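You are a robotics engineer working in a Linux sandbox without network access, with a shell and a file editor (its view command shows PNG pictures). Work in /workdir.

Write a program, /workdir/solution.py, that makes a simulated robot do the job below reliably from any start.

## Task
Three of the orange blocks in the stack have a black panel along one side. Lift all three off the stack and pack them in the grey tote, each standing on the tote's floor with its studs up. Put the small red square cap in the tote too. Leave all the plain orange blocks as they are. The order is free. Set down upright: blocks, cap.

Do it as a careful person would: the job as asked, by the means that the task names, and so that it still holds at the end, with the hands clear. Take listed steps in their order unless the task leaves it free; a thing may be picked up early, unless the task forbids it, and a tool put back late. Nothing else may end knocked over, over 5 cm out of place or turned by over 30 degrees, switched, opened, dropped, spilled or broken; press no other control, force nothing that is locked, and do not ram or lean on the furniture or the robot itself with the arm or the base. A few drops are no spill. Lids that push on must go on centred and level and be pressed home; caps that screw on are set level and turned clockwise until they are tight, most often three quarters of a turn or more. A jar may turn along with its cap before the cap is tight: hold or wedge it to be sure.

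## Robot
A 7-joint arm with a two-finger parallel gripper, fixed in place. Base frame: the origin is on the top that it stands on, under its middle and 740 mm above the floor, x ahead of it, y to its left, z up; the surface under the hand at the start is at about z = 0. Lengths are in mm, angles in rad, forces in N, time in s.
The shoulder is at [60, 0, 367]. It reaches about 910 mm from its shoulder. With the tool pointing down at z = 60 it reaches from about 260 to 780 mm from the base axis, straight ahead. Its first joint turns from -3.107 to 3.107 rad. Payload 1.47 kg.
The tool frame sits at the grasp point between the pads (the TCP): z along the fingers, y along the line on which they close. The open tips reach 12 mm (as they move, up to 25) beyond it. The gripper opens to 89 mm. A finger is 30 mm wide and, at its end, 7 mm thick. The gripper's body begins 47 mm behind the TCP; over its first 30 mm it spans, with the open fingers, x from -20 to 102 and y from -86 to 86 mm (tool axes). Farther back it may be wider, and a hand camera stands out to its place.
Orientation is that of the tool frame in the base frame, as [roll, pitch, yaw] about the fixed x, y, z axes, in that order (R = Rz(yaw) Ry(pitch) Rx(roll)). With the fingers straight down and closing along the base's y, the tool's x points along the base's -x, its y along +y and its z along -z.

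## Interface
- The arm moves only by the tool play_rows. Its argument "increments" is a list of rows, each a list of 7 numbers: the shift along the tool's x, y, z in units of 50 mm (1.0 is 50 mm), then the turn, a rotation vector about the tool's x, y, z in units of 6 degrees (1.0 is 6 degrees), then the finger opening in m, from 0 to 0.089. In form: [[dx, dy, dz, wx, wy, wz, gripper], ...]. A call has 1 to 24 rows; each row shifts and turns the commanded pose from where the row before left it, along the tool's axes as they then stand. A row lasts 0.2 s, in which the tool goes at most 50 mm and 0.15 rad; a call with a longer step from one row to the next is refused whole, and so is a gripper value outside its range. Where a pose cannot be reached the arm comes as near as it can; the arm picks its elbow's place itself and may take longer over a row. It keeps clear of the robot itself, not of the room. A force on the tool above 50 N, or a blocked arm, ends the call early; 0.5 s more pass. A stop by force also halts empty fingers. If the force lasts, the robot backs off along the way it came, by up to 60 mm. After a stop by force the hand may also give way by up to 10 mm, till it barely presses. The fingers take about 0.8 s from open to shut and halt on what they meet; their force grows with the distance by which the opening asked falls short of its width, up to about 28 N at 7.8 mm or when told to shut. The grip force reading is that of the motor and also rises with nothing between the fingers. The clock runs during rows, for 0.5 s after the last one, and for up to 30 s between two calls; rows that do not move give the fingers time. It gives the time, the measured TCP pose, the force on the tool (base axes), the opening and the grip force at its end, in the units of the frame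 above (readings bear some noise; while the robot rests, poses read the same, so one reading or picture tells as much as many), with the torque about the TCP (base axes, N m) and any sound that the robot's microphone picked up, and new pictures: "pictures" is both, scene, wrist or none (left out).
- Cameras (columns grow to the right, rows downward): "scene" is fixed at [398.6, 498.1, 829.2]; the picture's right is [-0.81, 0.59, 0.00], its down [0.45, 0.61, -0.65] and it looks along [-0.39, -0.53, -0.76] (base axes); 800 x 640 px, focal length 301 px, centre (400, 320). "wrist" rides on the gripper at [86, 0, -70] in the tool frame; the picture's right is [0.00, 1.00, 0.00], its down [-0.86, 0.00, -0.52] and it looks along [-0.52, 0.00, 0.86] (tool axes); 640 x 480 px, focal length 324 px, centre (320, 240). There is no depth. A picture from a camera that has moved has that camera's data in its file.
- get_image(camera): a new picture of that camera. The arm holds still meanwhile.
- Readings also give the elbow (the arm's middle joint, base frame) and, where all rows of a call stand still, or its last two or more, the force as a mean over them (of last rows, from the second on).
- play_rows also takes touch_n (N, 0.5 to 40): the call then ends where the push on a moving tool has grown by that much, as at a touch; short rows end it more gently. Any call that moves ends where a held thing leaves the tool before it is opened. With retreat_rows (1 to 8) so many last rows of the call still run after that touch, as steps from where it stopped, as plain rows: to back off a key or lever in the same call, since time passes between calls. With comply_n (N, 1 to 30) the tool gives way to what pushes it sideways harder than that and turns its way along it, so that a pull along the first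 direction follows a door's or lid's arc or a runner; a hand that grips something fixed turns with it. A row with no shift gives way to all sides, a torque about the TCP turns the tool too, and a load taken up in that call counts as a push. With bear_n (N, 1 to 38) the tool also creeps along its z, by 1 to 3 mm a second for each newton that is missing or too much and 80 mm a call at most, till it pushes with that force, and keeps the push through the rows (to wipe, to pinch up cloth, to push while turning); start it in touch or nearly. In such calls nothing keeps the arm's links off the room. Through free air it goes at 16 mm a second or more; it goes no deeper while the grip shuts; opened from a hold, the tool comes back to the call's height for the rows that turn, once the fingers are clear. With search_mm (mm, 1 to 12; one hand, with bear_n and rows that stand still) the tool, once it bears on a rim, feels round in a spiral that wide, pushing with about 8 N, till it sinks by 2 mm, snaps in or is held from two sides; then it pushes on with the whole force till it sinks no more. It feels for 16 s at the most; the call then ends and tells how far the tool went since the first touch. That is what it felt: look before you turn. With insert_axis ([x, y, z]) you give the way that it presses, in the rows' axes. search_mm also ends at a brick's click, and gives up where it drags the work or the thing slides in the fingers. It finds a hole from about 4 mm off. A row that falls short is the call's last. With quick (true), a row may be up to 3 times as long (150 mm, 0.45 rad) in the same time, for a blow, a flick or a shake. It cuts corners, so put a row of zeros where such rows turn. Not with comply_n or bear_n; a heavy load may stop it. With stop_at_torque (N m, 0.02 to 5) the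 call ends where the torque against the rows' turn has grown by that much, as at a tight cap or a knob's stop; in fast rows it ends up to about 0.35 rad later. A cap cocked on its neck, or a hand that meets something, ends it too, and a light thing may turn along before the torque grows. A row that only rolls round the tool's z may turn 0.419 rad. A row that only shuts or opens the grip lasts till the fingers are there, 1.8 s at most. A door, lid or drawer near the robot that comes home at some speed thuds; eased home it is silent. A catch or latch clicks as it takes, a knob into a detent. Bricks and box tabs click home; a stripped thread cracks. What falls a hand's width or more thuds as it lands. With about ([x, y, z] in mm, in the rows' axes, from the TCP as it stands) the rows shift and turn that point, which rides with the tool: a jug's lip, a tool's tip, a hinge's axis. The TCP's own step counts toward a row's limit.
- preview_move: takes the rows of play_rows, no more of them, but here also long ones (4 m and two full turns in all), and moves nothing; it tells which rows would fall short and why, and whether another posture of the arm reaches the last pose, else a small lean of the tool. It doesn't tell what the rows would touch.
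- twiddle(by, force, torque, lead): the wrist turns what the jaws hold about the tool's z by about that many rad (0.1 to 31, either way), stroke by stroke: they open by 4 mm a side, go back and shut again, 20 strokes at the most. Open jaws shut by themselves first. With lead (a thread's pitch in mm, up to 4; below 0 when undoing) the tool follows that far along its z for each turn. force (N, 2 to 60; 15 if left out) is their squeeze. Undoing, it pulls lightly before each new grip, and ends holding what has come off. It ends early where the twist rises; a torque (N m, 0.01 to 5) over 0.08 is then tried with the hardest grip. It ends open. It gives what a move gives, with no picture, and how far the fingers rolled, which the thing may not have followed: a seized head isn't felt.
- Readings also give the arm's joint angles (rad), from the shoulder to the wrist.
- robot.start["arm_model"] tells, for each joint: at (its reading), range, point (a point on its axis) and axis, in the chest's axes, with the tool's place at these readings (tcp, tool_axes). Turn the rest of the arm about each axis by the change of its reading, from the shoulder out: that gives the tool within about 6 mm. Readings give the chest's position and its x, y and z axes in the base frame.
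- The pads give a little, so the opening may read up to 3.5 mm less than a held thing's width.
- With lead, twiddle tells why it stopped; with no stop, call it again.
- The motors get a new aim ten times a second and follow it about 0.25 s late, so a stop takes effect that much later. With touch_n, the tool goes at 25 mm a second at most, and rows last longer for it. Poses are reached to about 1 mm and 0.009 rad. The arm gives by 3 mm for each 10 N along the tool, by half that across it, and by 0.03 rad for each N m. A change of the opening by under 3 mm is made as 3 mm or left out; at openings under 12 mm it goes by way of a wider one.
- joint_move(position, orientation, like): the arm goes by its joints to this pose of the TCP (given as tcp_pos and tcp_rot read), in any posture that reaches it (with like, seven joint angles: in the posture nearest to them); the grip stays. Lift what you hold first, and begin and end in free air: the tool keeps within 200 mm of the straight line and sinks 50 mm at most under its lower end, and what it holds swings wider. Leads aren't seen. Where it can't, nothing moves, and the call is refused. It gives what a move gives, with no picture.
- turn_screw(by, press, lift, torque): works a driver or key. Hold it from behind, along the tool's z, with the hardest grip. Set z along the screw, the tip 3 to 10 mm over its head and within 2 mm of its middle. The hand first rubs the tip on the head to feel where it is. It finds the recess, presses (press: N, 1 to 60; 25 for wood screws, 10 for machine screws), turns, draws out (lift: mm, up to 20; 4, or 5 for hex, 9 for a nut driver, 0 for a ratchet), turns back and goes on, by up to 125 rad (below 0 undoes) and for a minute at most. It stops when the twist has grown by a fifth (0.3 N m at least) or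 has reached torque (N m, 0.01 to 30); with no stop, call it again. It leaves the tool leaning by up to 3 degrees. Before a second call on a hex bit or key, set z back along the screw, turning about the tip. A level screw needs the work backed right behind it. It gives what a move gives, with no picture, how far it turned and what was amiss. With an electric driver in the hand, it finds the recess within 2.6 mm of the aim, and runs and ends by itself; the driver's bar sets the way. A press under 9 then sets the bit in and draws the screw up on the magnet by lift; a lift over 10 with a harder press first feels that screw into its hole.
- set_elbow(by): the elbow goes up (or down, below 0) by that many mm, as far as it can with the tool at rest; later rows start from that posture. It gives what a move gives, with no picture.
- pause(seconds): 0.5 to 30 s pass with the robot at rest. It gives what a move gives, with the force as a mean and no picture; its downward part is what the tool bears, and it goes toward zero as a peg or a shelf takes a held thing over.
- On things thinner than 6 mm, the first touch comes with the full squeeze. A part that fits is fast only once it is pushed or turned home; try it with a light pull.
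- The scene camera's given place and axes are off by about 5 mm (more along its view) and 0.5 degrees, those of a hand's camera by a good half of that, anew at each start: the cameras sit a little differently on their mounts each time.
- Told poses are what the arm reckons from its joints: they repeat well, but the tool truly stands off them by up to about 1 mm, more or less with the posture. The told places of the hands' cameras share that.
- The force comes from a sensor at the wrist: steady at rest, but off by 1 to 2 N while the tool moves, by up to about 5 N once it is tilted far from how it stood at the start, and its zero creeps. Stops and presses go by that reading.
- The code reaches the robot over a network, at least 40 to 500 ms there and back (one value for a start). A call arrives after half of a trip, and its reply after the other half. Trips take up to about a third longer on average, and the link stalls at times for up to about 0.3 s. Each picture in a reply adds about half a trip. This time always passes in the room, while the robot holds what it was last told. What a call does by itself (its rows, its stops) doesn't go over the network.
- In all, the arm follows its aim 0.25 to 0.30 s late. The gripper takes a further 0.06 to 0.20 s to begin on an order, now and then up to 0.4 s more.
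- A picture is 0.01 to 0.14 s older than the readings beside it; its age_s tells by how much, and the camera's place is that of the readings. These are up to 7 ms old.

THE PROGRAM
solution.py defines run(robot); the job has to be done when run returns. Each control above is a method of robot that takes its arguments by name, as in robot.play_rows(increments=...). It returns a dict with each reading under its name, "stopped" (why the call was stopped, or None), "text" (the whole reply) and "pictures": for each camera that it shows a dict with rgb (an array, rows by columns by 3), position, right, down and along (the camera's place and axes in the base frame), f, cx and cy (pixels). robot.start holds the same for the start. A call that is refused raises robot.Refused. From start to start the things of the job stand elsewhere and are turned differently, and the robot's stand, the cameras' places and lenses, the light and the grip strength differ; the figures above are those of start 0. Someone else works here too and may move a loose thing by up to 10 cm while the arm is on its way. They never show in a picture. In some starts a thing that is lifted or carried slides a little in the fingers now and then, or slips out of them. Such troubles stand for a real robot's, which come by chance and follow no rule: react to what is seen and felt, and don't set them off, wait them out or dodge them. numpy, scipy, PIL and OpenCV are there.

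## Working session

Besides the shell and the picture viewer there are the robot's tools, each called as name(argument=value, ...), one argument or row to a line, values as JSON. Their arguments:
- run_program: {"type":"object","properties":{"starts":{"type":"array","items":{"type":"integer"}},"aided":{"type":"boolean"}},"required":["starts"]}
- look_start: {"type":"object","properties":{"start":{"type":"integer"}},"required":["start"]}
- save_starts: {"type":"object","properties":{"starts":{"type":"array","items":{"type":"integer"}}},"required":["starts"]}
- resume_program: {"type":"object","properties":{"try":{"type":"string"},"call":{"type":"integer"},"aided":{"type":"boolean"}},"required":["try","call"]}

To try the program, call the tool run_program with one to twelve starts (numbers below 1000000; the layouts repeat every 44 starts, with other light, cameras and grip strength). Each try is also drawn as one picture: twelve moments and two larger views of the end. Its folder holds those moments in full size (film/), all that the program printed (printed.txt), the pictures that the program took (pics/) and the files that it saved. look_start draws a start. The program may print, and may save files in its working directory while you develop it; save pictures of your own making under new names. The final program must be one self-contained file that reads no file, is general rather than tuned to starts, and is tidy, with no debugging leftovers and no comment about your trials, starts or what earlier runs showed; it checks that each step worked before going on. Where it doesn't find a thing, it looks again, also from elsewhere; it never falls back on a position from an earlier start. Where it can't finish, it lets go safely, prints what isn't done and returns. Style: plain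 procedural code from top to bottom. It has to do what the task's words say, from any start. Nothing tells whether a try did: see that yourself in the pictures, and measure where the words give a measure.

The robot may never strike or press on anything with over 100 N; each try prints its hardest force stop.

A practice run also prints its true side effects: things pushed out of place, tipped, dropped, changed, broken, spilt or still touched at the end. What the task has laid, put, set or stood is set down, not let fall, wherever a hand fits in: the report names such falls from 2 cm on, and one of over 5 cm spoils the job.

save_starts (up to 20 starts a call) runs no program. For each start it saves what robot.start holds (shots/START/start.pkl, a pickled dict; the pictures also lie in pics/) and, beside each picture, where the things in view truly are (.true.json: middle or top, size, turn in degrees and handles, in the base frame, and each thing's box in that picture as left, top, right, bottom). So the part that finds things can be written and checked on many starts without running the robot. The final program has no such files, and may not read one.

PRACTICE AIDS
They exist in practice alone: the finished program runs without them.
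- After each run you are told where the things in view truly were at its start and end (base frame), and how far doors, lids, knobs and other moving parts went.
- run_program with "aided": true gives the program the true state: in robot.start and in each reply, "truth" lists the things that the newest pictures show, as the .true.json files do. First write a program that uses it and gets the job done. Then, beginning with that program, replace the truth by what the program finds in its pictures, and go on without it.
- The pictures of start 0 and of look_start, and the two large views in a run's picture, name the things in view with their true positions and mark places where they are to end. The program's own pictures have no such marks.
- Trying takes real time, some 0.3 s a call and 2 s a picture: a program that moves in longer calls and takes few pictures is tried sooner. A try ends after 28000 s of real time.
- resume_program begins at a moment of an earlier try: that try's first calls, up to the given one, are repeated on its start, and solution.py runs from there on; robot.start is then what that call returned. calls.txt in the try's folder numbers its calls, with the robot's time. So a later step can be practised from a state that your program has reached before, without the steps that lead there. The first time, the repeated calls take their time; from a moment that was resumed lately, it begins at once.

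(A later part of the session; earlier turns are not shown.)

View /tmp/m0.png

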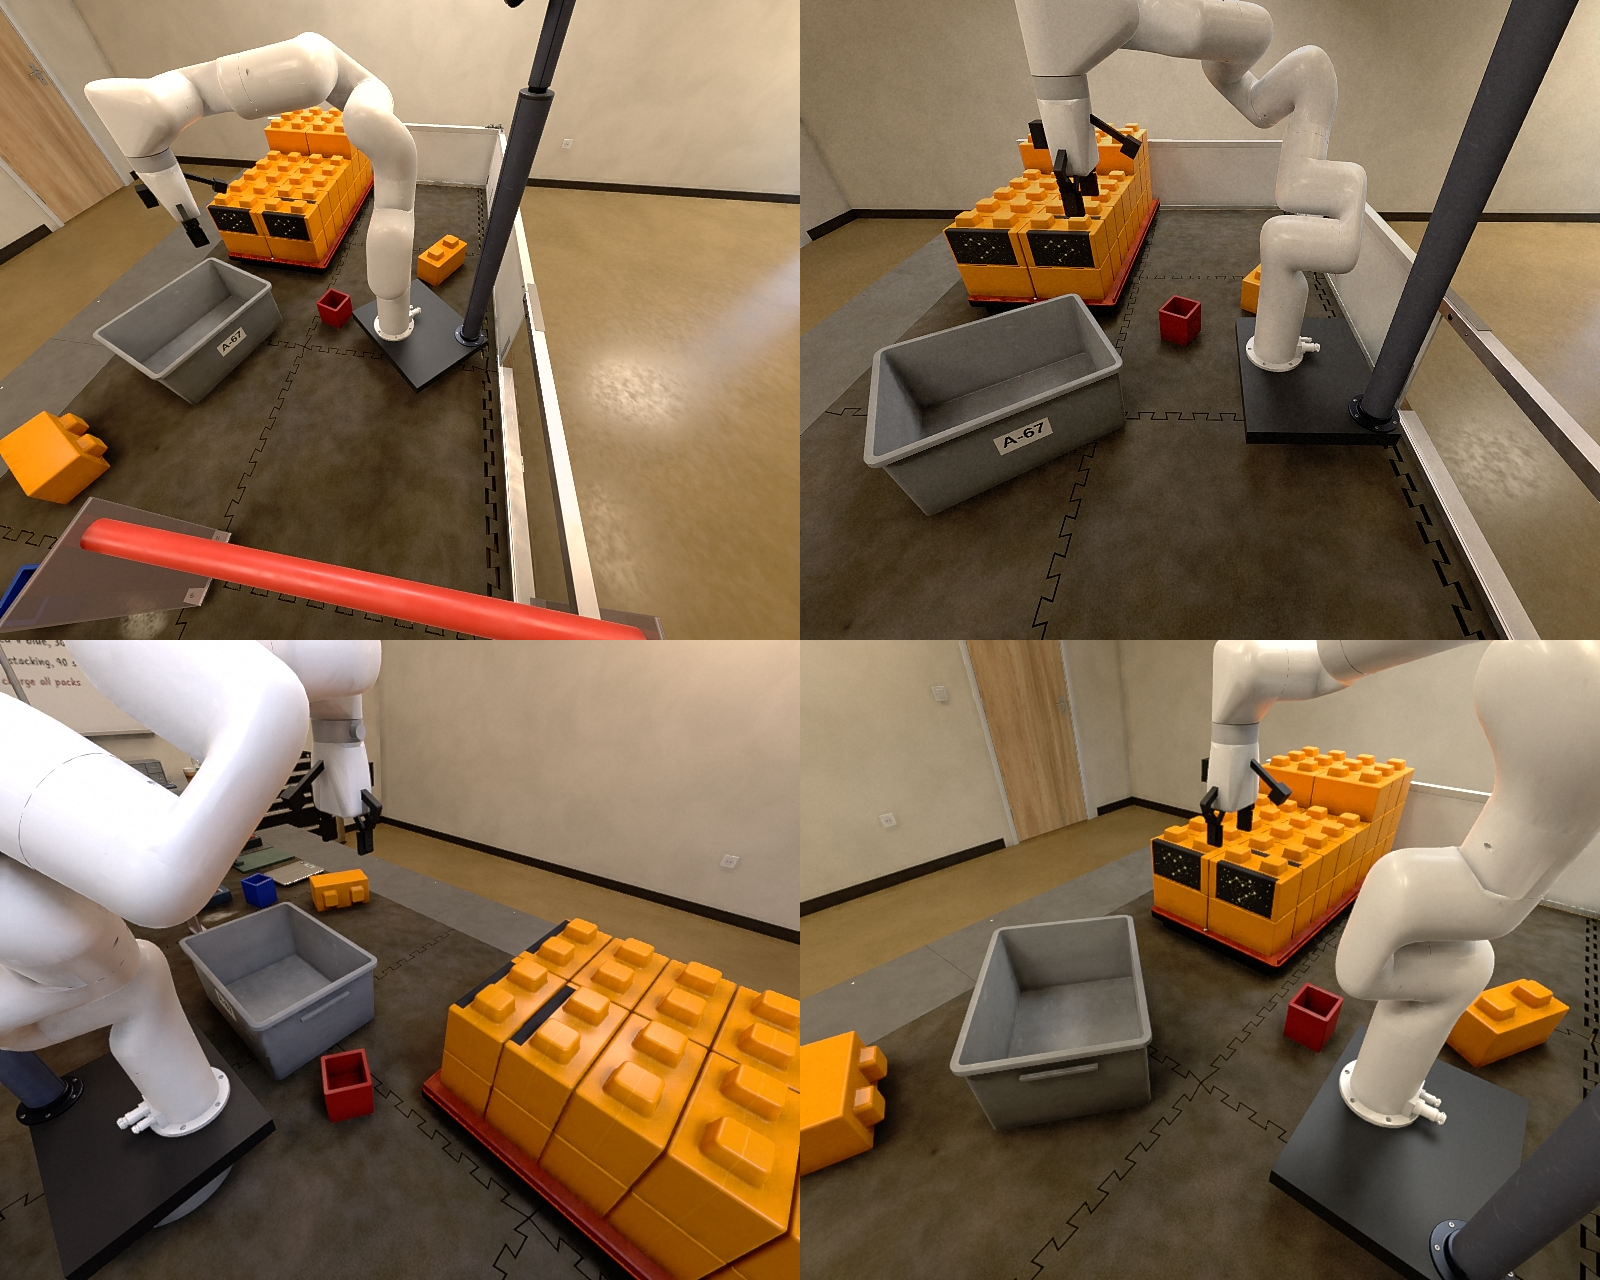

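View /tmp/m1.png

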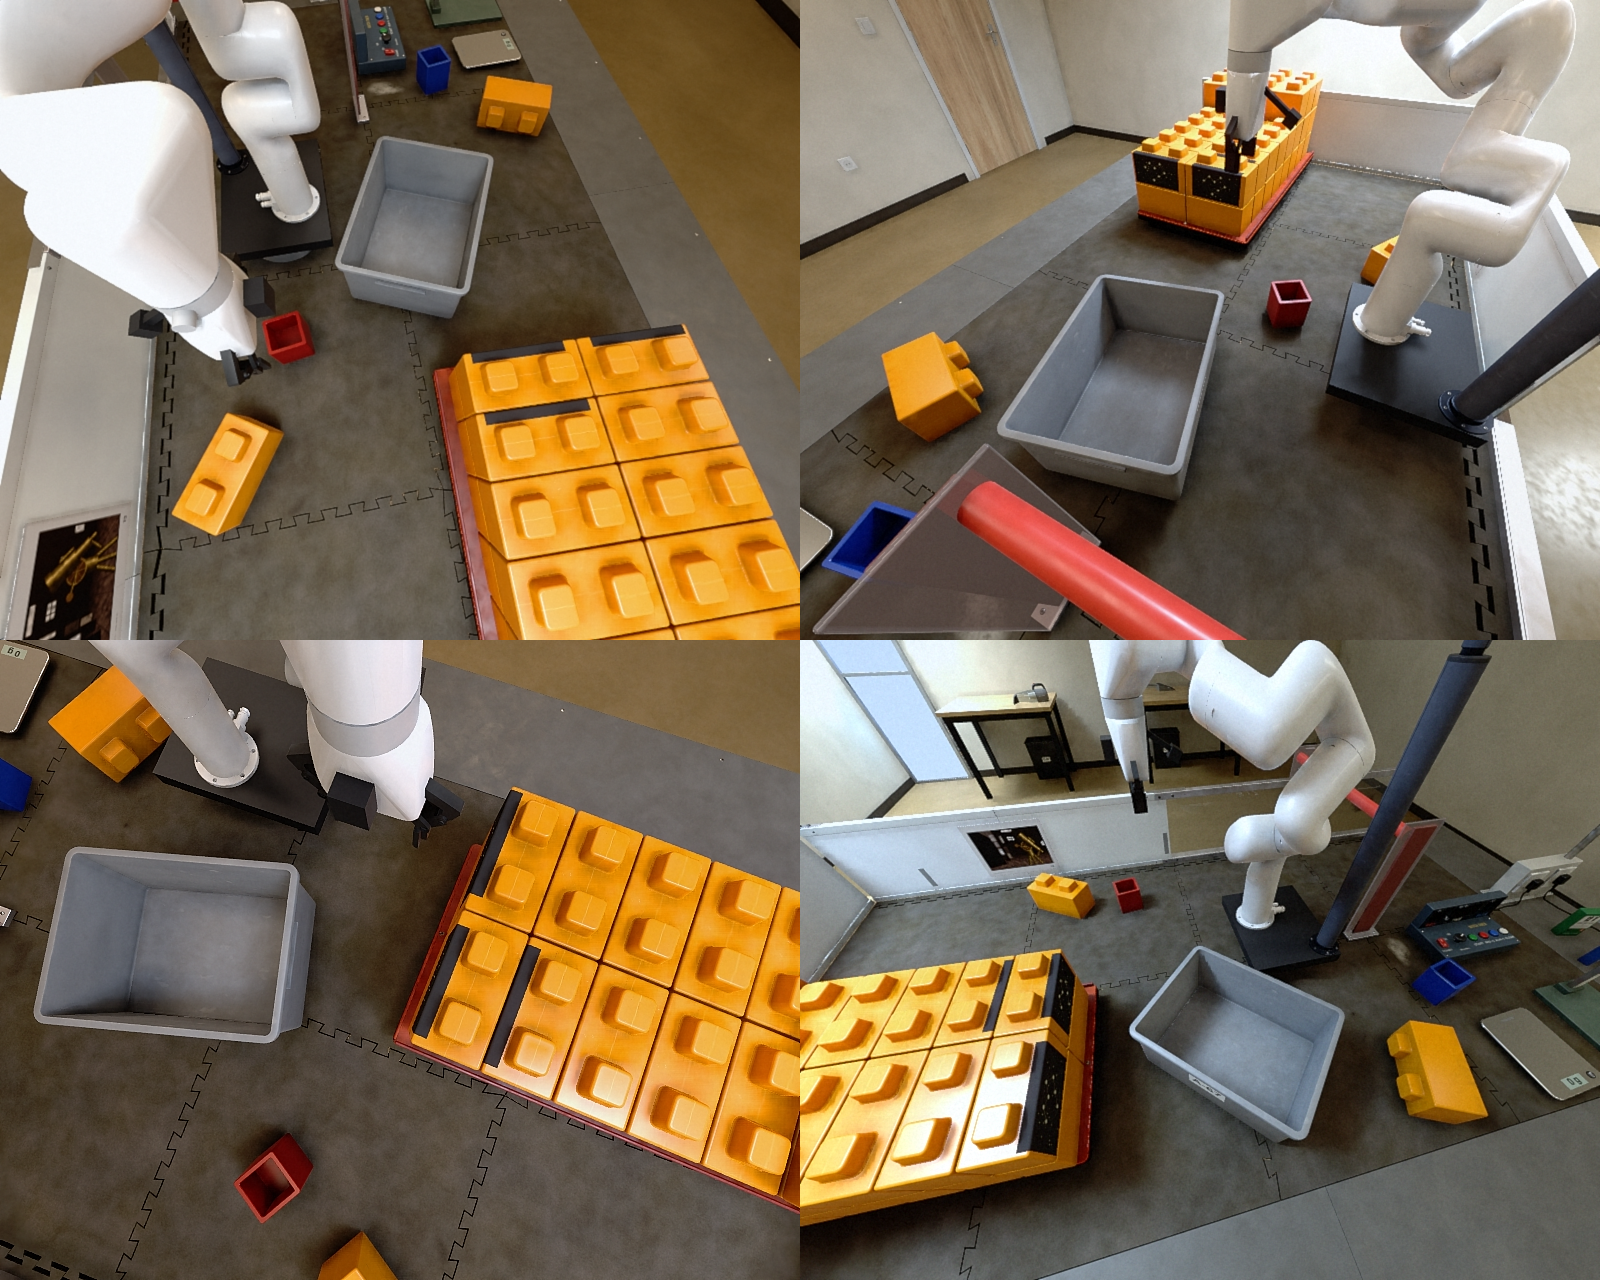

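```bash
cd /workdir; python3 -c "
import pickle,json,numpy as np
for s in range(32):
    t=json.load(open(f'shots/{s}/pics/000_scene.true.json'))['things']
    c=[x for x in t if x['name']=='crate'][0]
    k=[x for x in t if x['name']=='cap marker'][0]
    b=[x for x in t if x['name']=='star block'][1]
    a=np.radians(c['yaw']);R=np.array([[np.cos(a),np.sin(a)],[-np.sin(a),np.cos(a)]])
    a=np.radians(b['yaw']);Rb=np.array([[np.cos(a),np.sin(a)],[-np.sin(a),np.cos(a)]])
    print(s,c['top'],c['size'],c['yaw'],'r',round(np.hypot(c['top'][0]-60,c['top'][1])),'cap in tote frame',(R@(np.array(k['centre'][:2])-c['top'][:2])).round(),'cap in stack',(Rb@(np.array(k['centre'][:2])-b['centre'][:2])).round(),'tote in stack',(Rb@(np.array(c['top'][:2])-b['centre'][:2])).round(), 'base in stack',(Rb@(-np.array(b['centre'][:2]))).round())
"
```

```text
0 [551.0, -368.0, 4.0] [365.0, 265.0] -155.0 r 614 cap in tote frame [ 296. -296.] cap in stack [264. 245.] tote in stack [ 460. -124.] base in stack [297. 518.]
1 [610.0, 112.0, 4.0] [365.0, 265.0] -147.0 r 561 cap in tote frame [438.  73.] cap in stack [118. 327.] tote in stack [435.  15.] base in stack [291. 618.]
2 [347.0, 181.0, 4.0] [365.0, 265.0] -92.0 r 339 cap in tote frame [321. -52.] cap in stack [173. 227.] tote in stack [495. 181.] base in stack [296. 518.]
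3 [621.0, 174.0, 4.0] [365.0, 265.0] 139.0 r 587 cap in tote frame [ 79. 498.] cap in stack [159. 276.] tote in stack [503. -93.] base in stack [296. 518.]
4 [360.0, -136.0, 4.0] [365.0, 265.0] -114.0 r 329 cap in tote frame [ 345. -239.] cap in stack [195. 462.] tote in stack [432. 115.] base in stack [549. 481.]
5 [503.0, 358.0, 4.0] [365.0, 265.0] -77.0 r 570 cap in tote frame [ 332. -308.] cap in stack [271. 339.] tote in stack [675. 135.] base in stack [291. 618.]
6 [434.0, 93.0, 4.0] [365.0, 265.0] 105.0 r 385 cap in tote frame [ 183. -406.] cap in stack [175. 441.] tote in stack [475. 111.] base in stack [ 590. -318.]
7 [254.0, 390.0, 4.0] [365.0, 265.0] 135.0 r 436 cap in tote frame [-631.  321.] cap in stack [172. 545.] tote in stack [ 426. -116.] base in stack [659. 287.]
8 [586.0, 216.0, 4.0] [365.0, 265.0] -1.0 r 569 cap in tote frame [-330. -311.] cap in stack [215. 363.] tote in stack [537.  44.] base in stack [291. 618.]
9 [668.0, 101.0, 4.0] [365.0, 265.0] -38.0 r 616 cap in tote frame [ -20. -610.] cap in stack [-61. 322.] tote in stack [427. -44.] base in stack [291. 618.]
10 [245.0, 432.0, 4.0] [365.0, 265.0] 179.0 r 470 cap in tote frame [ 21. 725.] cap in stack [-52. 358.] tote in stack [ 464. -153.] base in stack [307. 318.]
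11 [399.0, 242.0, 4.0] [365.0, 265.0] -158.0 r 417 cap in tote frame [356. 462.] cap in stack [154. 416.] tote in stack [466. -77.] base in stack [554. 382.]
12 [421.0, 102.0, 4.0] [365.0, 265.0] 147.0 r 375 cap in tote frame [-76. 418.] cap in stack [ 20. 246.] tote in stack [420. 103.] base in stack [296. 518.]
13 [542.0, 118.0, 4.0] [365.0, 265.0] 12.0 r 496 cap in tote frame [-413. -460.] cap in stack [-114.  363.] tote in stack [437.  83.] base in stack [291. 618.]
14 [452.0, 123.0, 4.0] [365.0, 265.0] -21.0 r 411 cap in tote frame [302. 276.] cap in stack [275. 500.] tote in stack [444. 127.] base in stack [ 590. -318.]
15 [370.0, 569.0, 4.0] [365.0, 265.0] -92.0 r 648 cap in tote frame [511. -59.] cap in stack [145. 261.] tote in stack [ 472. -137.] base in stack [296. 519.]
16 [389.0, 213.0, 4.0] [365.0, 265.0] 23.0 r 392 cap in tote frame [-237. -269.] cap in stack [184. 236.] tote in stack [529. 141.] base in stack [296. 518.]
17 [96.0, 430.0, 4.0] [365.0, 265.0] 93.0 r 432 cap in tote frame [-506. -198.] cap in stack [278. 482.] tote in stack [528.  -0.] base in stack [601. 434.]
18 [425.0, -161.0, 4.0] [365.0, 265.0] -36.0 r 399 cap in tote frame [-11. 566.] cap in stack [196. 462.] tote in stack [676. 163.] base in stack [ 538. -270.]
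19 [507.0, 371.0, 4.0] [365.0, 265.0] 61.0 r 581 cap in tote frame [-727. -135.] cap in stack [-24. 328.] tote in stack [688. 131.] base in stack [291. 618.]
20 [484.0, 70.0, 4.0] [365.0, 265.0] 140.0 r 430 cap in tote frame [  82. -388.] cap in stack [ 86. 327.] tote in stack [445. 160.] base in stack [ 540. -320.]
21 [341.0, 232.0, 4.0] [365.0, 265.0] -103.0 r 364 cap in tote frame [ 645. -126.] cap in stack [-67. 426.] tote in stack [546. 190.] base in stack [296. 518.]
22 [102.0, 544.0, 4.0] [365.0, 265.0] 39.0 r 546 cap in tote frame [-158. -484.] cap in stack [157. 262.] tote in stack [632.  79.] base in stack [296. 519.]
23 [129.0, 456.0, 4.0] [365.0, 265.0] 167.0 r 461 cap in tote frame [-316.  435.] cap in stack [ 41. 293.] tote in stack [549. 118.] base in stack [296. 519.]
24 [703.0, 148.0, 4.0] [365.0, 265.0] 88.0 r 660 cap in tote frame [-579.  466.] cap in stack [-111.  380.] tote in stack [476. -76.] base in stack [291. 618.]
25 [664.0, 161.0, 4.0] [365.0, 265.0] -49.0 r 625 cap in tote frame [ 164. -651.] cap in stack [-84. 318.] tote in stack [487. -37.] base in stack [291. 618.]
26 [425.0, 38.0, 4.0] [365.0, 265.0] 13.0 r 367 cap in tote frame [172. 238.] cap in stack [254. 205.] tote in stack [530. 105.] base in stack [ 590. -318.]
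27 [541.0, 91.0, 4.0] [365.0, 265.0] 62.0 r 490 cap in tote frame [-487.   17.] cap in stack [-24. 304.] tote in stack [410.  83.] base in stack [291. 618.]
28 [385.0, 150.0, 4.0] [365.0, 265.0] 148.0 r 358 cap in tote frame [  10. -431.] cap in stack [ 38. 259.] tote in stack [420.  59.] base in stack [ 590. -318.]
29 [495.0, -10.0, 4.0] [365.0, 265.0] -59.0 r 435 cap in tote frame [-188.  347.] cap in stack [224. 360.] tote in stack [575. 177.] base in stack [ 590. -318.]
30 [626.0, 148.0, 4.0] [365.0, 265.0] 28.0 r 585 cap in tote frame [-384.   11.] cap in stack [283. 335.] tote in stack [472.   1.] base in stack [291. 618.]Traceback (most recent call last):
  File "<string>", line 5, in <module>
    c=[x for x in t if x['name']=='crate'][0]
      ~~~~~~~~~~~~~~~~~~~~~~~~~~~~~~~~~~~~^^^
IndexError: list index out of range
```

```bash
mkdir -p /workdir/dev; cd /workdir; cat > dev/pack.py <<'E'
import numpy as np
from scipy.optimize import minimize
H=np.array([[101.5,50.5]]*3+[[43,43]]);W=np.array([182.5,132.5])
def seps(v):
    P=v[:12].reshape(4,3);out=[]
    A=[np.array([[np.cos(a),np.sin(a)],[-np.sin(a),np.cos(a)]]) for a in P[:,2]]
    for i in range(4):
        e=H[i]@np.abs(A[i]); out+=list(W-P[i,:2]-e)+list(W+P[i,:2]-e)
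        for j in range(i):
            ax=np.vstack([A[i],A[j]])
            out.append(np.max(np.abs(ax@(P[i,:2]-P[j,:2]))-np.abs(ax@A[i].T)@H[i]-np.abs(ax@A[j].T)@H[j]))
    return np.array(out)-v[12]
rng=np.random.default_rng(0);best=[]
for k in range(500):
    v=np.r_[(rng.uniform(-1,1,(4,3))*[130,80,1.6]).ravel(),-60]
    s=np.r_[[1,1,.01]*4,1]
    r=minimize(lambda u:-u[12],v/s,constraints={'type':'ineq','fun':lambda u:seps(u*s)},method='SLSQP',options={'maxiter':60})
    u=r.x*s;best.append((seps(u).min()+u[12],u))
best.sort(key=lambda b:-b[0])
for b in best[:5]:print(round(b[0],1),(b[1][:12].reshape(4,3)*[1,1,57.3]).round().tolist())
E
timeout 500 python3 dev/pack.py
python3 -c "
from PIL import Image
import json
W=Image.new('RGB',(1500,600));i=0
for s in [6,4,26,14,29,31,15,22,2,11]:
    t=json.load(open(f'shots/{s}/pics/000_scene.true.json'))['things']
    b=[x for x in t if x['name']=='cap marker'][0]['box'];cx=(b[0]+b[2])//2;cy=(b[1]+b[3])//2
    W.paste(Image.open(f'shots/{s}/pics/000_scene.png').crop((cx-50,cy-50,cx+50,cy+50)).resize((300,300),Image.LANCZOS).point(lambda v:255*(v/255)**.6),((i%5)*300,(i//5)*300));i+=1
W.save('/tmp/a.png')"
```

```text
-4.8 [[137.0, 31.0, 90.0], [-41.0, 5.0, 90.0], [-137.0, 36.0, 90.0], [48.0, -8.0, 90.0]]
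-4.8 [[-56.0, -11.0, 90.0], [41.0, 2.0, -90.0], [137.0, -12.0, -90.0], [-144.0, 17.0, -0.0]]
-4.8 [[-137.0, -19.0, 90.0], [56.0, -12.0, -90.0], [-41.0, 17.0, 90.0], [144.0, 23.0, 90.0]]
-4.8 [[-137.0, -26.0, -90.0], [-41.0, -14.0, -90.0], [56.0, -36.0, -90.0], [144.0, -37.0, -90.0]]
-4.8 [[56.0, 27.0, -90.0], [-41.0, -35.0, -90.0], [-137.0, 14.0, 90.0], [144.0, -5.0, -0.0]]
```

View /tmp/a.png

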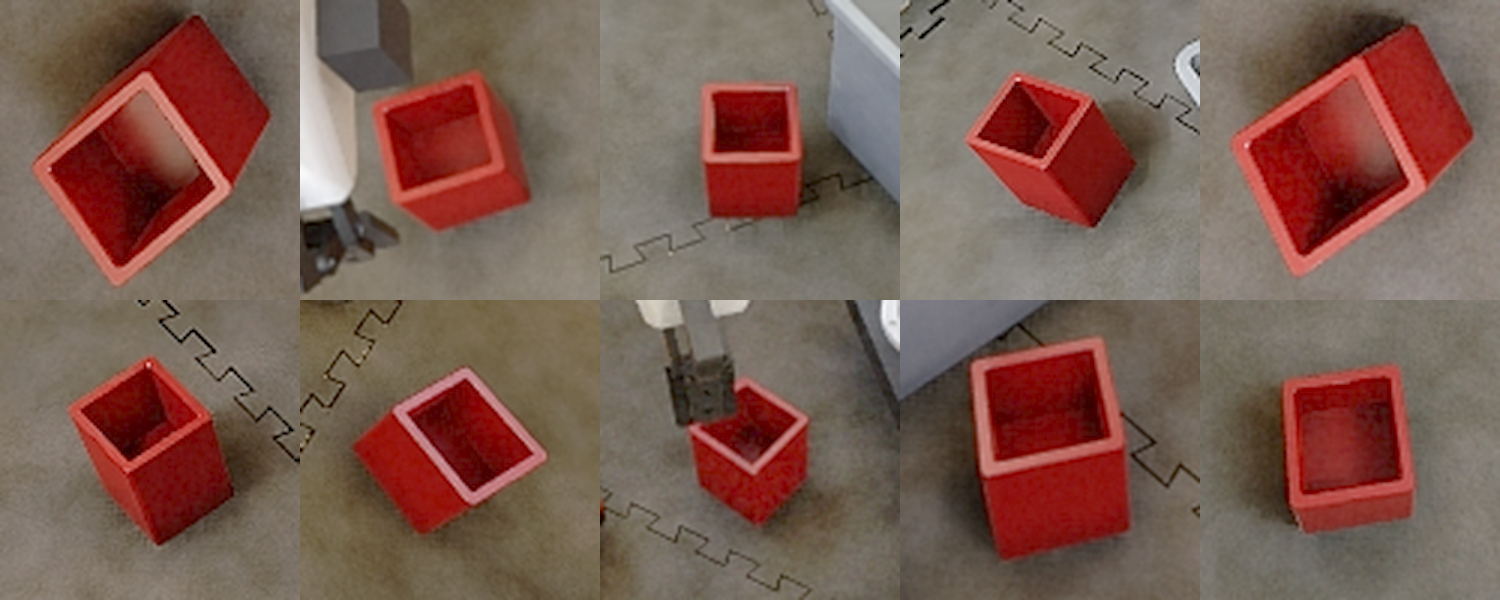

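```bash
cd /workdir; cat > dev/base.py <<'E'
import numpy as np, pickle
from scipy.spatial.transform import Rotation as Rot
S={}
def note(r):
    S['r']=r;S['p']=np.array(r['tcp_pos'],float);S['R']=Rot.from_euler('xyz',r['tcp_rot']).as_matrix();return r
def down(yaw,tilt=0):
    # tool x points along yaw; tilt>0 leans fingers towards +x(tool)
    c,s=np.cos(yaw),np.sin(yaw)
    return np.array([[c,s,0],[s,-c,0],[0,0,-1.]])@Rot.from_rotvec([0,tilt,0]).as_matrix()
def move(robot,p,R=None,g=None,step=40,hold=0,**kw):
    if R is None:R=S['R']
    if g is not None:S['g']=g
    p=np.array(p,float);p0=S['p'];R0=S['R']
    w=Rot.from_matrix(R0.T@R).as_rotvec()
    n=max(1,int(np.ceil(max(np.linalg.norm(p-p0)/step,np.linalg.norm(w)/.14))))
    rows=[]
    for i in range(n):
        Ri=R0@Rot.from_rotvec(w*i/n).as_matrix()
        rows.append([*map(float,Ri.T@(p-p0)/n/50),*map(float,w/n/np.radians(6)),S['g']/1000])
    rows+=[[0]*6+[S['g']/1000]]*hold
    pic=kw.pop('pictures',None)
    while rows:
        k=dict(kw)
        if len(rows)<=24 and pic:k['pictures']=pic
        r=note(robot.play_rows(increments=rows[:24],**k));rows=rows[24:]
        if r['stopped']:break
    print('move',p.round(1),'->',S['p'],'err',np.degrees(Rot.from_matrix(R.T@S['R']).as_rotvec()).round(2),'F',r['wrist_force'],'T',r['wrist_torque'],'gap',r['finger_gap'],r['finger_force'],'q',r['joint angles'],r['stopped'],'t',r['clock'])
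    return r
CAM=np.array([86,0,-70.])
def look(robot,target,dist,yaw,tilt):
    R=down(yaw,tilt);c=np.array(target)-dist*(R@[-.52,0,.855])
    return move(robot,c-R@CAM,R,pictures='both',hold=1)
E
cat dev/base.py > solution.py; cat >> solution.py <<'E'
def run(robot):
    note(robot.start);S['g']=89
    T=robot.start['truth']
    cap=[t for t in T if t['name']=='cap marker'][0];B=[t for t in T if t['name']=='star block'];tote=[t for t in T if t['name']=='crate'][0]
    r=look(robot,tote['top'],560,np.pi,.3);print(r['text']);print(r.keys())
    look(robot,B[1]['centre'][:2]+[260],300,np.radians(177),0)
    look(robot,B[1]['centre'][:2]+[260],200,np.radians(87),0)
    b=B[1];a=np.radians(b['yaw']);u=np.array([-np.sin(a),np.cos(a),0])
    stud=np.array(b['centre'][:2]+[286.])+50.8*u
    R=down(a)
    move(robot,stud+[0,0,40],R,pictures='both')
    move(robot,stud+[0,0,40],R,g=0,hold=4,pictures='both')
    r=move(robot,stud+[0,0,0],R,touch_n=3,step=3);print(r['text'])
    move(robot,stud+[0,0,40],R)
    move(robot,stud+[0,0,40],R,g=70,hold=4,pictures='both')
    move(robot,stud+[0,0,-25],R,touch_n=3,step=3,pictures='both')
    move(robot,S['p']+[0,0,6],R)
    r=move(robot,S['p'],R,g=0,hold=4,pictures='both');print(r['text'])
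    for k in range(4):
        move(robot,S['p']+[0,0,10],R,step=5,hold=3)
    r=move(robot,S['p']+[0,0,60],R,step=20,hold=3,pictures='both');print(r['text'])
    a=np.radians(tote['yaw']);R=down(a+np.pi)
    move(robot,tote['top'][:2]+[380],R,pictures='both',hold=3)
    move(robot,tote['top'][:2]+[150],R,pictures='both',hold=3)
    r=move(robot,tote['top'][:2]+[100],R,touch_n=4,step=4,pictures='both');print(r['text'])
    move(robot,S['p'],R,g=70,hold=3)
    move(robot,tote['top'][:2]+[380],R,pictures='both')
    move(robot,cap['centre'][:2]+[380],down(np.radians(150)),g=89)
    look(robot,cap['centre'],260,np.radians(150),.54)
    a=np.radians(cap['yaw']+270);R=down(a);c=np.array(cap['centre'][:2]+[94.])+R[:,1]*39
    move(robot,c+[0,0,50],R,g=40,pictures='both')
    move(robot,c+[0,0,-12],R,touch_n=4)
    move(robot,S['p'],R,g=0,hold=4,pictures='both')
    move(robot,S['p']+[0,0,250],R,hold=4,pictures='both')
    move(robot,S['p'],down(a-1.5,-1.0),hold=4,pictures='both')
E
```

```text
(no output)
```

run_program(
  starts=[2],
  aided=true,
)

```text
start 2: the program ran to its end; ended at 60 s after 28 calls; force stops 1, the hardest at 50 N; side effects: star blockb2 tipped; marker red tipped; marker red is still touched; picture: runs/003_start2/film.png
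truly, at the start (base frame, mm): star block middle [707.0, -333.0, 222.0], turned 87.0 degrees; crate top [347.0, 181.0, 4.0], turned -92.0 degrees; star block middle [502.0, -323.0, 222.0], turned 87.0 degrees; star block middle [498.0, -426.0, 222.0], turned 87.0 degrees; cap marker middle [284.0, -138.0, 47.0], turned -122.0 degrees; grey tote middle [347.0, 181.0, 90.0], turned -92.0 degrees
truly, at the end (base frame, mm): star block middle [707.0, -333.0, 222.0], turned 87.0 degrees; star block middle [393.0, 202.0, 105.0], turned 65.0 degrees; star block middle [498.0, -426.0, 222.0], turned 87.0 degrees; cap marker middle [257.0, -113.0, 314.0], turned 152.0 degrees; block middle [503.0, -323.0, 121.0], turned 87.0 degrees; grey tote middle [347.0, 181.0, 90.0], turned -92.0 degrees; block middle [498.0, -426.0, 121.0], turned 87.0 degrees
tool changed by as much as was asked; the commanded pose now lies on the row's line, as far along as the tool got t 38.3
clock: 38.3
tcp_pos: [344.5, 181.4, 231.5]
tcp_rot: [3.124, 0.01, 1.534]
wrist_force: [0.0, 0.4, 1.2]
wrist_torque: [0.04, 0.01, 0.0]
finger_gap: 0.0
finger_force: 15.5
joint angles: [1.543, -0.525, -0.965, 2.627, -0.572, 0.911, -0.513]
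elbow: [100.0, -122.0, 636.0]
joints allow a turn about the tool's z of: [4.014, -2.967]
chest position: [0.1, 0.1, 366.9]
chest axes: [[1.0, 0.0, 0.0], [0.0, 1.0, 0.0], [0.0, 0.0, 1.0]]
stops so far: 1, the hardest at 50 N
stopped in row 3: the force on the tool changed by as much as was asked; the commanded pose now lies on the row's line, as far along as the tool got
move [344.5 181.4 231.5] -> [344.2 180.7 230.7] err [ 0.09 -0.   -0.29] F [0.0, 0.5, 0.2] T [-0.07, 0.0, 0.0] gap 69.7 0.0 q [1.552, -0.529, -0.984, 2.621, -0.557, 0.915, -0.541] None t 39.7
move [347. 181. 380.] -> [346.5 181.4 379.8] err [-0.02  0.11  0.22] F [-0.1, -0.1, -0.2] T [0.02, -0.02, 0.0] gap 69.7 0.0 q [1.515, -0.686, -0.73, 2.316, -0.443, 1.391, -0.539] None t 41.1
move [ 284. -138.  380.] -> [ 284.9 -138.7  381.5] err [-0.09  0.   -0.11] F [0.3, 0.3, 0.1] T [-0.05, 0.05, -0.01] gap 88.3 0.0 q [1.194, -1.618, -0.689, 2.381, -0.88, 2.171, -1.986] None t 43.5
move [ 315.3 -156.1  202.9] -> [ 314.8 -156.   202.6] err [ 0.26 -0.11  0.1 ] F [-0.3, 0.2, 0.0] T [-0.01, -0.03, 0.01] gap 88.3 0.1 q [1.279, -1.674, -1.346, 2.203, -1.049, 2.133, -2.093] None t 45.3
move [ 304.7 -104.9  144. ] -> [ 305.6 -105.3  144.6] err [-0.09 -0.23  0.  ] F [-0.1, -0.1, 0.4] T [0.02, -0.02, 0.0] gap 40.0 0.1 q [0.866, -1.667, -1.47, 2.827, -1.506, 1.691, -2.033] None t 47.5
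move [ 304.7 -104.9   82. ] -> [ 304.3 -104.6   81.9] err [0.03 0.   0.01] F [-0.4, 0.2, 0.5] T [-0.03, -0.05, 0.0] gap 40.0 0.0 q [0.845, -1.651, -1.74, 2.827, -1.758, 1.593, -2.049] None t 50.7
move [ 304.3 -104.6   81.9] -> [ 304.3 -104.7   81.9] err [0.03 0.   0.01] F [-0.3, 0.6, 0.3] T [-0.04, -0.05, 0.0] gap 8.1 26.2 q [0.843, -1.651, -1.74, 2.827, -1.758, 1.593, -2.049] None t 52.9
move [ 304.3 -104.7  331.9] -> [ 304.9 -104.   332.3] err [-0.09 -0.    0.01] F [-0.1, 0.1, -0.6] T [0.01, -0.03, 0.0] gap 8.1 25.7 q [1.075, -1.511, -0.834, 2.534, -0.902, 1.909, -1.972] None t 55.8
move [ 304.9 -104.   332.3] -> [ 306.  -104.7  331.7] err [ 0.22 -0.29 -0.24] F [-0.3, 0.7, -1.0] T [-0.01, -0.04, 0.1] gap 8.1 26.0 q [1.077, -0.346, -0.771, 2.45, -0.789, 1.85, -0.489] None t 59.8
```

```bash
cd /workdir/runs/003_start2; ls . pics; head -75 printed.txt | grep -v -e ^chest -e ^elbow | cut -c1-260
```

```text
.:
calls.txt
film
film.png
pics
printed.txt
solution.py

pics:
000_scene.json
000_scene.png
000_wrist.json
000_wrist.png
001_scene.json
001_scene.png
001_wrist.json
001_wrist.png
002_scene.json
002_scene.png
002_wrist.json
002_wrist.png
003_scene.json
003_scene.png
003_wrist.json
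003_wrist.png
004_scene.json
004_scene.png
004_wrist.json
004_wrist.png
005_scene.json
005_scene.png
005_wrist.json
005_wrist.png
008_scene.json
008_scene.png
008_wrist.json
008_wrist.png
009_scene.json
009_scene.png
009_wrist.json
009_wrist.png
011_scene.json
011_scene.png
011_wrist.json
011_wrist.png
017_scene.json
017_scene.png
017_wrist.json
017_wrist.png
018_scene.json
018_scene.png
018_wrist.json
018_wrist.png
019_scene.json
019_scene.png
019_wrist.json
019_wrist.png
022_scene.json
022_scene.png
022_wrist.json
022_wrist.png
024_scene.json
024_scene.png
024_wrist.json
024_wrist.png
025_scene.json
025_scene.png
025_wrist.json
025_wrist.png
027_scene.json
027_scene.png
027_wrist.json
027_wrist.png
028_scene.json
028_scene.png
028_wrist.json
028_wrist.png
029_scene.json
029_scene.png
029_wrist.json
029_wrist.png
move [271.8 181.  455.2] -> [270.9 181.1 454.9] err [-0.03 -0.29  0.03] F [0.1, 0.2, 0.0] T [-0.02, 0.02, 0.02] gap 88.8 0.0 q [1.475, -0.632, -0.632, 2.096, -0.115, 1.751, -2.18] None t 2.2
clock: 2.2
tcp_pos: [270.9, 181.1, 454.9]
tcp_rot: [-3.142, -0.295, 3.141]
wrist_force: [0.1, 0.2, 0.0]
wrist_torque: [-0.02, 0.02, 0.02]
finger_gap: 88.8
finger_force: 0.0
joint angles: [1.475, -0.632, -0.632, 2.096, -0.115, 1.751, -2.18]
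joints allow a turn about the tool's z of: [5.76, -2.269]
dict_keys(['stopped', 'text', 'clock', 'tcp_pos', 'tcp_rot', 'wrist_force', 'wrist_torque', 'finger_gap', 'finger_force', 'joint angles', 'elbow', "joints allow a turn about the tool's z of", 'chest position', 'chest axes', 'truth', 'pictures'])
move [ 432.1 -319.3  446.5] -> [ 433.5 -320.2  445.4] err [-0.2   0.52 -0.21] F [0.0, 0.3, -0.1] T [-0.04, -0.01, 0.0] gap 88.8 0.0 q [1.417, -1.148, -1.079, 1.534, -1.112, 2.04, -3.065] None t 5.9
move [ 502.9 -305.   361. ] -> [ 503.3 -304.5  362.4] err [-0.09 -0.23  0.31] F [0.0, 0.1, 0.2] T [-0.01, -0.01, 0.0] gap 88.8 0.1 q [1.491, -1.052, -1.384, 1.602, -1.045, 1.714, -1.475] None t 9.1
move [ 451.3 -320.3  326. ] -> [ 451.2 -320.4  326. ] err [-0.49  0.   -0.2 ] F [-0.4, 0.2, 0.3] T [-0.02, -0.05, 0.0] gap 88.8 0.0 q [1.278, -1.129, -1.34, 1.817, -1.087, 1.658, -1.494] None t 10.2
move [ 451.3 -320.3  326. ] -> [ 451.2 -320.8  325.5] err [0.38 0.   0.03] F [-0.1, 0.0, 0.0] T [0.0, -0.01, -0.01] gap 0.0 21.3 q [1.29, -1.122, -1.349, 1.803, -1.08, 1.67, -1.492] None t 11.9
move [ 451.3 -320.3  286. ] -> [ 451.4 -321.1  310.3] err [0.38 0.   0.08] F [0.0, 0.0, 0.9] T [0.0, 0.07, -0.01] gap 0.0 21.1 q [1.285, -1.134, -1.372, 1.829, -1.098, 1.642, -1.487] stopped in row 7: the force on the tool changed by as much as was asked; the 
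clock: 14.0
tcp_pos: [451.4, -321.1, 310.3]
tcp_rot: [-3.135, 0.0, 1.517]
wrist_force: [0.0, 0.0, 0.9]
wrist_torque: [0.0, 0.07, -0.01]
finger_gap: 0.0
finger_force: 21.1
joint angles: [1.285, -1.134, -1.372, 1.829, -1.098, 1.642, -1.487]
joints allow a turn about the tool's z of: [5.061, -1.571]
stopped in row 7: the force on the tool changed by as much as was asked; the commanded pose now lies on the row's line, as far along as the tool got
move [ 451.3 -320.3  326. ] -> [ 451.3 -320.3  326.1] err [-0.44 -0.    0.08] F [-0.1, 0.2, -0.1] T [-0.02, -0.02, -0.01] gap 0.0 21.0 q [1.278, -1.119, -1.346, 1.815, -1.077, 1.655, -1.492] None t 14.8
move [ 451.3 -320.3  326. ] -> [ 451.1 -319.9  325.8] err [ 0.32 -0.11  0.03] F [-0.1, 0.0, 0.1] T [0.0, -0.01, 0.0] gap 69.7 0.0 q [1.285, -1.114, -1.351, 1.808, -1.075, 1.662, -1.494] None t 16.4
move [ 451.3 -320.3  261. ] -> [ 451.5 -319.9  279.2] err [-0.03  0.34  0.03] F [0.2, 0.0, 1.0] T [0.0, 0.03, 0.0] gap 69.7 0.4 q [1.267, -1.159, -1.422, 1.885, -1.129, 1.574, -1.477] stopped in row 18: the force on the tool changed by as much as was asked; th
move [ 451.5 -319.9  285.2] -> [ 450.8 -319.9  285. ] err [ 0.03 -0.4   0.03] F [-0.1, 0.2, 0.1] T [-0.03, -0.01, 0.0] gap 69.7 0.2 q [1.265, -1.148, -1.414, 1.885, -1.127, 1.581, -1.473] None t 21.6
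move [ 450.8 -319.9  285. ] -> [ 450.8 -319.8  285.4] err [-0.21  0.17 -0.09] F [0.4, 0.8, 0.2] T [-0.08, 0.09, -0.01] gap 53.2 25.9 q [1.264, -1.152, -1.412, 1.881, -1.121, 1.581, -1.478] None t 23.2
clock: 23.2
tcp_pos: [450.8, -319.8, 285.4]
tcp_rot: [3.138, -0.003, 1.52]
wrist_force: [0.4, 0.8, 0.2]
mean force: [0.26, 0.68, 0.44]
wrist_torque: [-0.08, 0.09, -0.01]
finger_gap: 53.2
finger_force: 25.9
joint angles: [1.264, -1.152, -1.412, 1.881, -1.121, 1.581, -1.478]
joints allow a turn about the tool's z of: [5.061, -1.571]
move [ 450.8 -319.8  295.4] -> [ 451.3 -319.8  295.2] err [0.44 0.   0.03] F [0.0, 0.1, -1.7] T [-0.01, 0.09, 0.0] gap 53.2 25.3 q [1.276, -1.133, -1.403, 1.857, -1.103, 1.602, -1.484] None t 24.8
move [ 451.3 -319.8  305.2] -> [ 451.1 -319.6  304.9] err [-0.09  0.06  0.03] F [0.0, 0.0, -1.7] T [0.01, 0.1, -0.01] gap 53.2 25.4 q [1.269, -1.124, -1.386, 1.852, -1.091, 1.609, -1.489] None t 26.4
move [ 451.1 -319.6  314.9] -> [ 450.8 -319.1  314.7] err [-0.09 -0.    0.03] F [-0.2, 0.1, -1.9] T [-0.01, 0.07, -0.01] gap 53.2 25.7 q [1.271, -1.112, -1.372, 1.836, -1.075, 1.623, -1.494] None t 28.0
move [ 450.8 -319.1  324.7] -> [ 450.7 -319.7  324.9] err [-0.09 -0.    0.03] F [0.3, 0.1, -1.7] T [0.0, 0.15, 0.0] gap 53.2 25.8 q [1.274, -1.098, -1.36, 1.817, -1.061, 1.639, -1.501] None t 29.6
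move [ 450.7 -319.7  384.9] -> [ 450.9 -319.9  384.8] err [ 0.03  0.06 -0.09] F [0.0, 0.2, -1.7] T [-0.02, 0.09, -0.01] gap 53.2 26.1 q [1.311, -1.031, -1.292, 1.684, -0.993, 1.749, -1.536] None t 31.4
clock: 31.4
tcp_pos: [450.9, -319.9, 384.8]
tcp_rot: [-3.141, -0.001, 1.52]
wrist_force: [0.0, 0.2, -1.7]
mean force: [-0.04, 0.25, -1.31]
wrist_torque: [-0.02, 0.09, -0.01]
finger_gap: 53.2
finger_force: 26.1
joint angles: [1.311, -1.031, -1.292, 1.684, -0.993, 1.749, -1.536]
joints allow a turn about the tool's z of: [5.061, -1.571]
move [347. 181. 380.] -> [346.4 181.  380.1] err [ 0.02  0.11 -0.12] F [-0.1, 0.2, -1.4] T [-0.02, 0.08, 0.0] gap 53.2 25.9 q [1.517, -0.689, -0.733, 2.316, -0.445, 1.393, -0.543] None t 35.3
move [347. 181. 150.] -> [344.1 181.2 235.7] err [-1.29 -0.63  0.22] F [-0.5, 0.4, -0.5] T [-0.06, 0.08, 0.01] gap 13.2 2.0 q [1.536, -0.541, -0.949, 2.625, -0.579, 0.929, -0.503] stopped in row 6: the force on the tool passed its limit at 50 N (the readings a
move [347. 181. 100.] -> [344.5 181.4 231.5] err [-1.01 -0.57  0.1 ] F [0.0, 0.4, 1.2] T [0.04, 0.01, 0.0] gap 0.0 15.5 q [1.543, -0.525, -0.965, 2.627, -0.572, 0.911, -0.513] stopped in row 3: the force on the tool changed by as much as was asked; the command
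clock: 38.3
tcp_pos: [344.5, 181.4, 231.5]
tcp_rot: [3.124, 0.01, 1.534]
wrist_force: [0.0, 0.4, 1.2]
```

View /workdir/runs/003_start2/film.png

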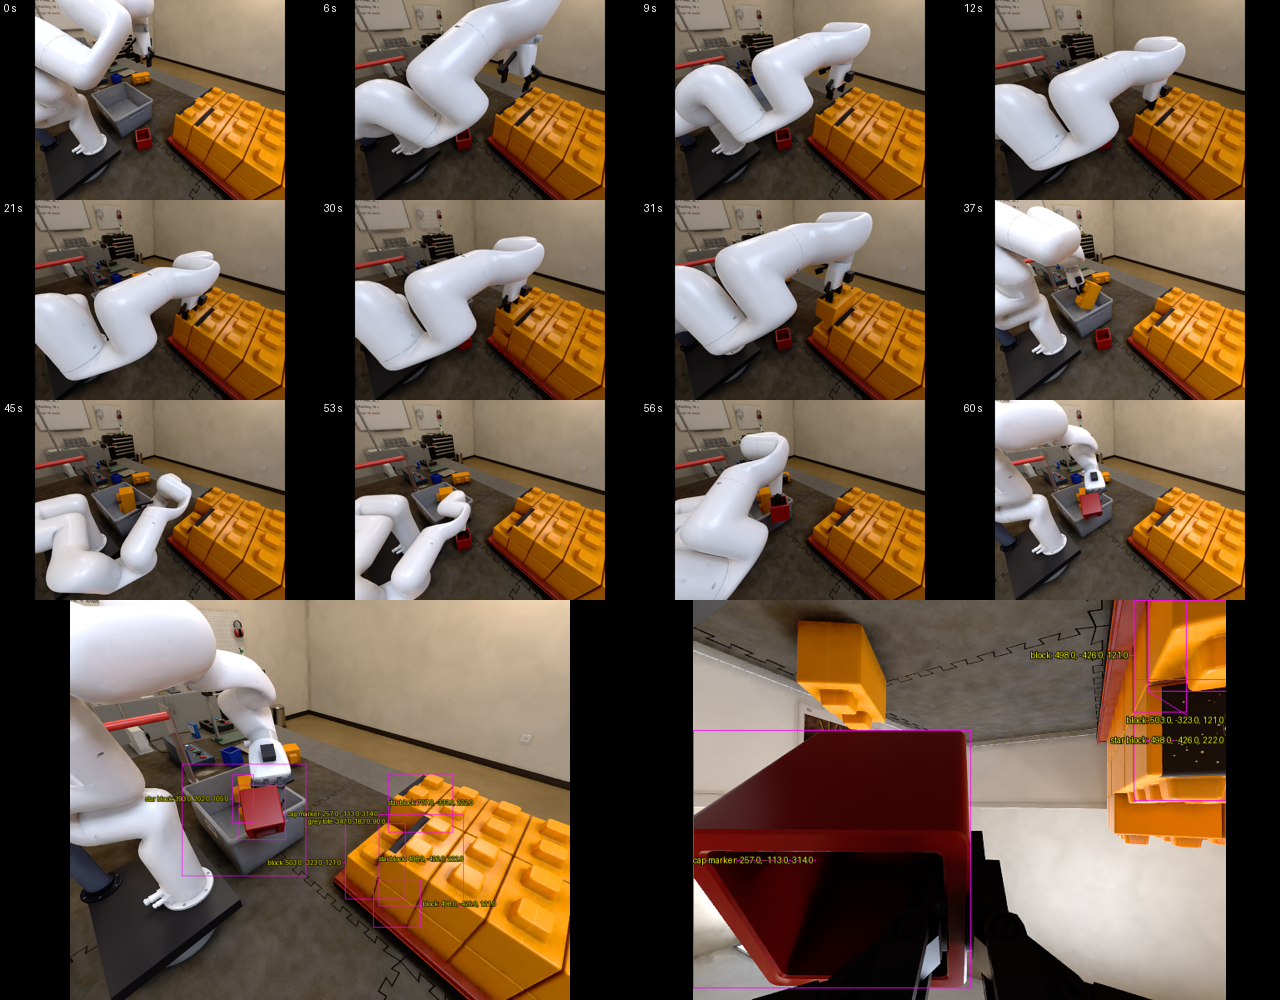

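```bash
cd /workdir; cat > dev/mont.py <<'E'
import sys
from PIL import Image
# mont.py out cols width files...
out,cols,w=sys.argv[1],int(sys.argv[2]),int(sys.argv[3]);fs=sys.argv[4:]
h=int(w*.78);W=Image.new('RGB',(cols*w,h*((len(fs)+cols-1)//cols)))
for i,f in enumerate(fs):
    im=Image.open(f);im.thumbnail((w,h),Image.LANCZOS);W.paste(im,((i%cols)*w,(i//cols)*h))
W.save(out)
E
cd runs/003_start2/pics; python3 /workdir/dev/mont.py /tmp/a.png 3 640 001_wrist.png 002_wrist.png 003_wrist.png 008_wrist.png 017_wrist.png 024_wrist.png; python3 -c "
from PIL import Image
W=Image.new('RGB',(1200,600))
W.paste(Image.open('029_scene.png').crop((230,200,400,370)).resize((600,600),Image.LANCZOS),(0,0))
W.paste(Image.open('017_scene.png').crop((380,200,600,420)).resize((600,600),Image.LANCZOS),(600,0))
W.save('/tmp/b.png')"
```

```text
(no output)
```

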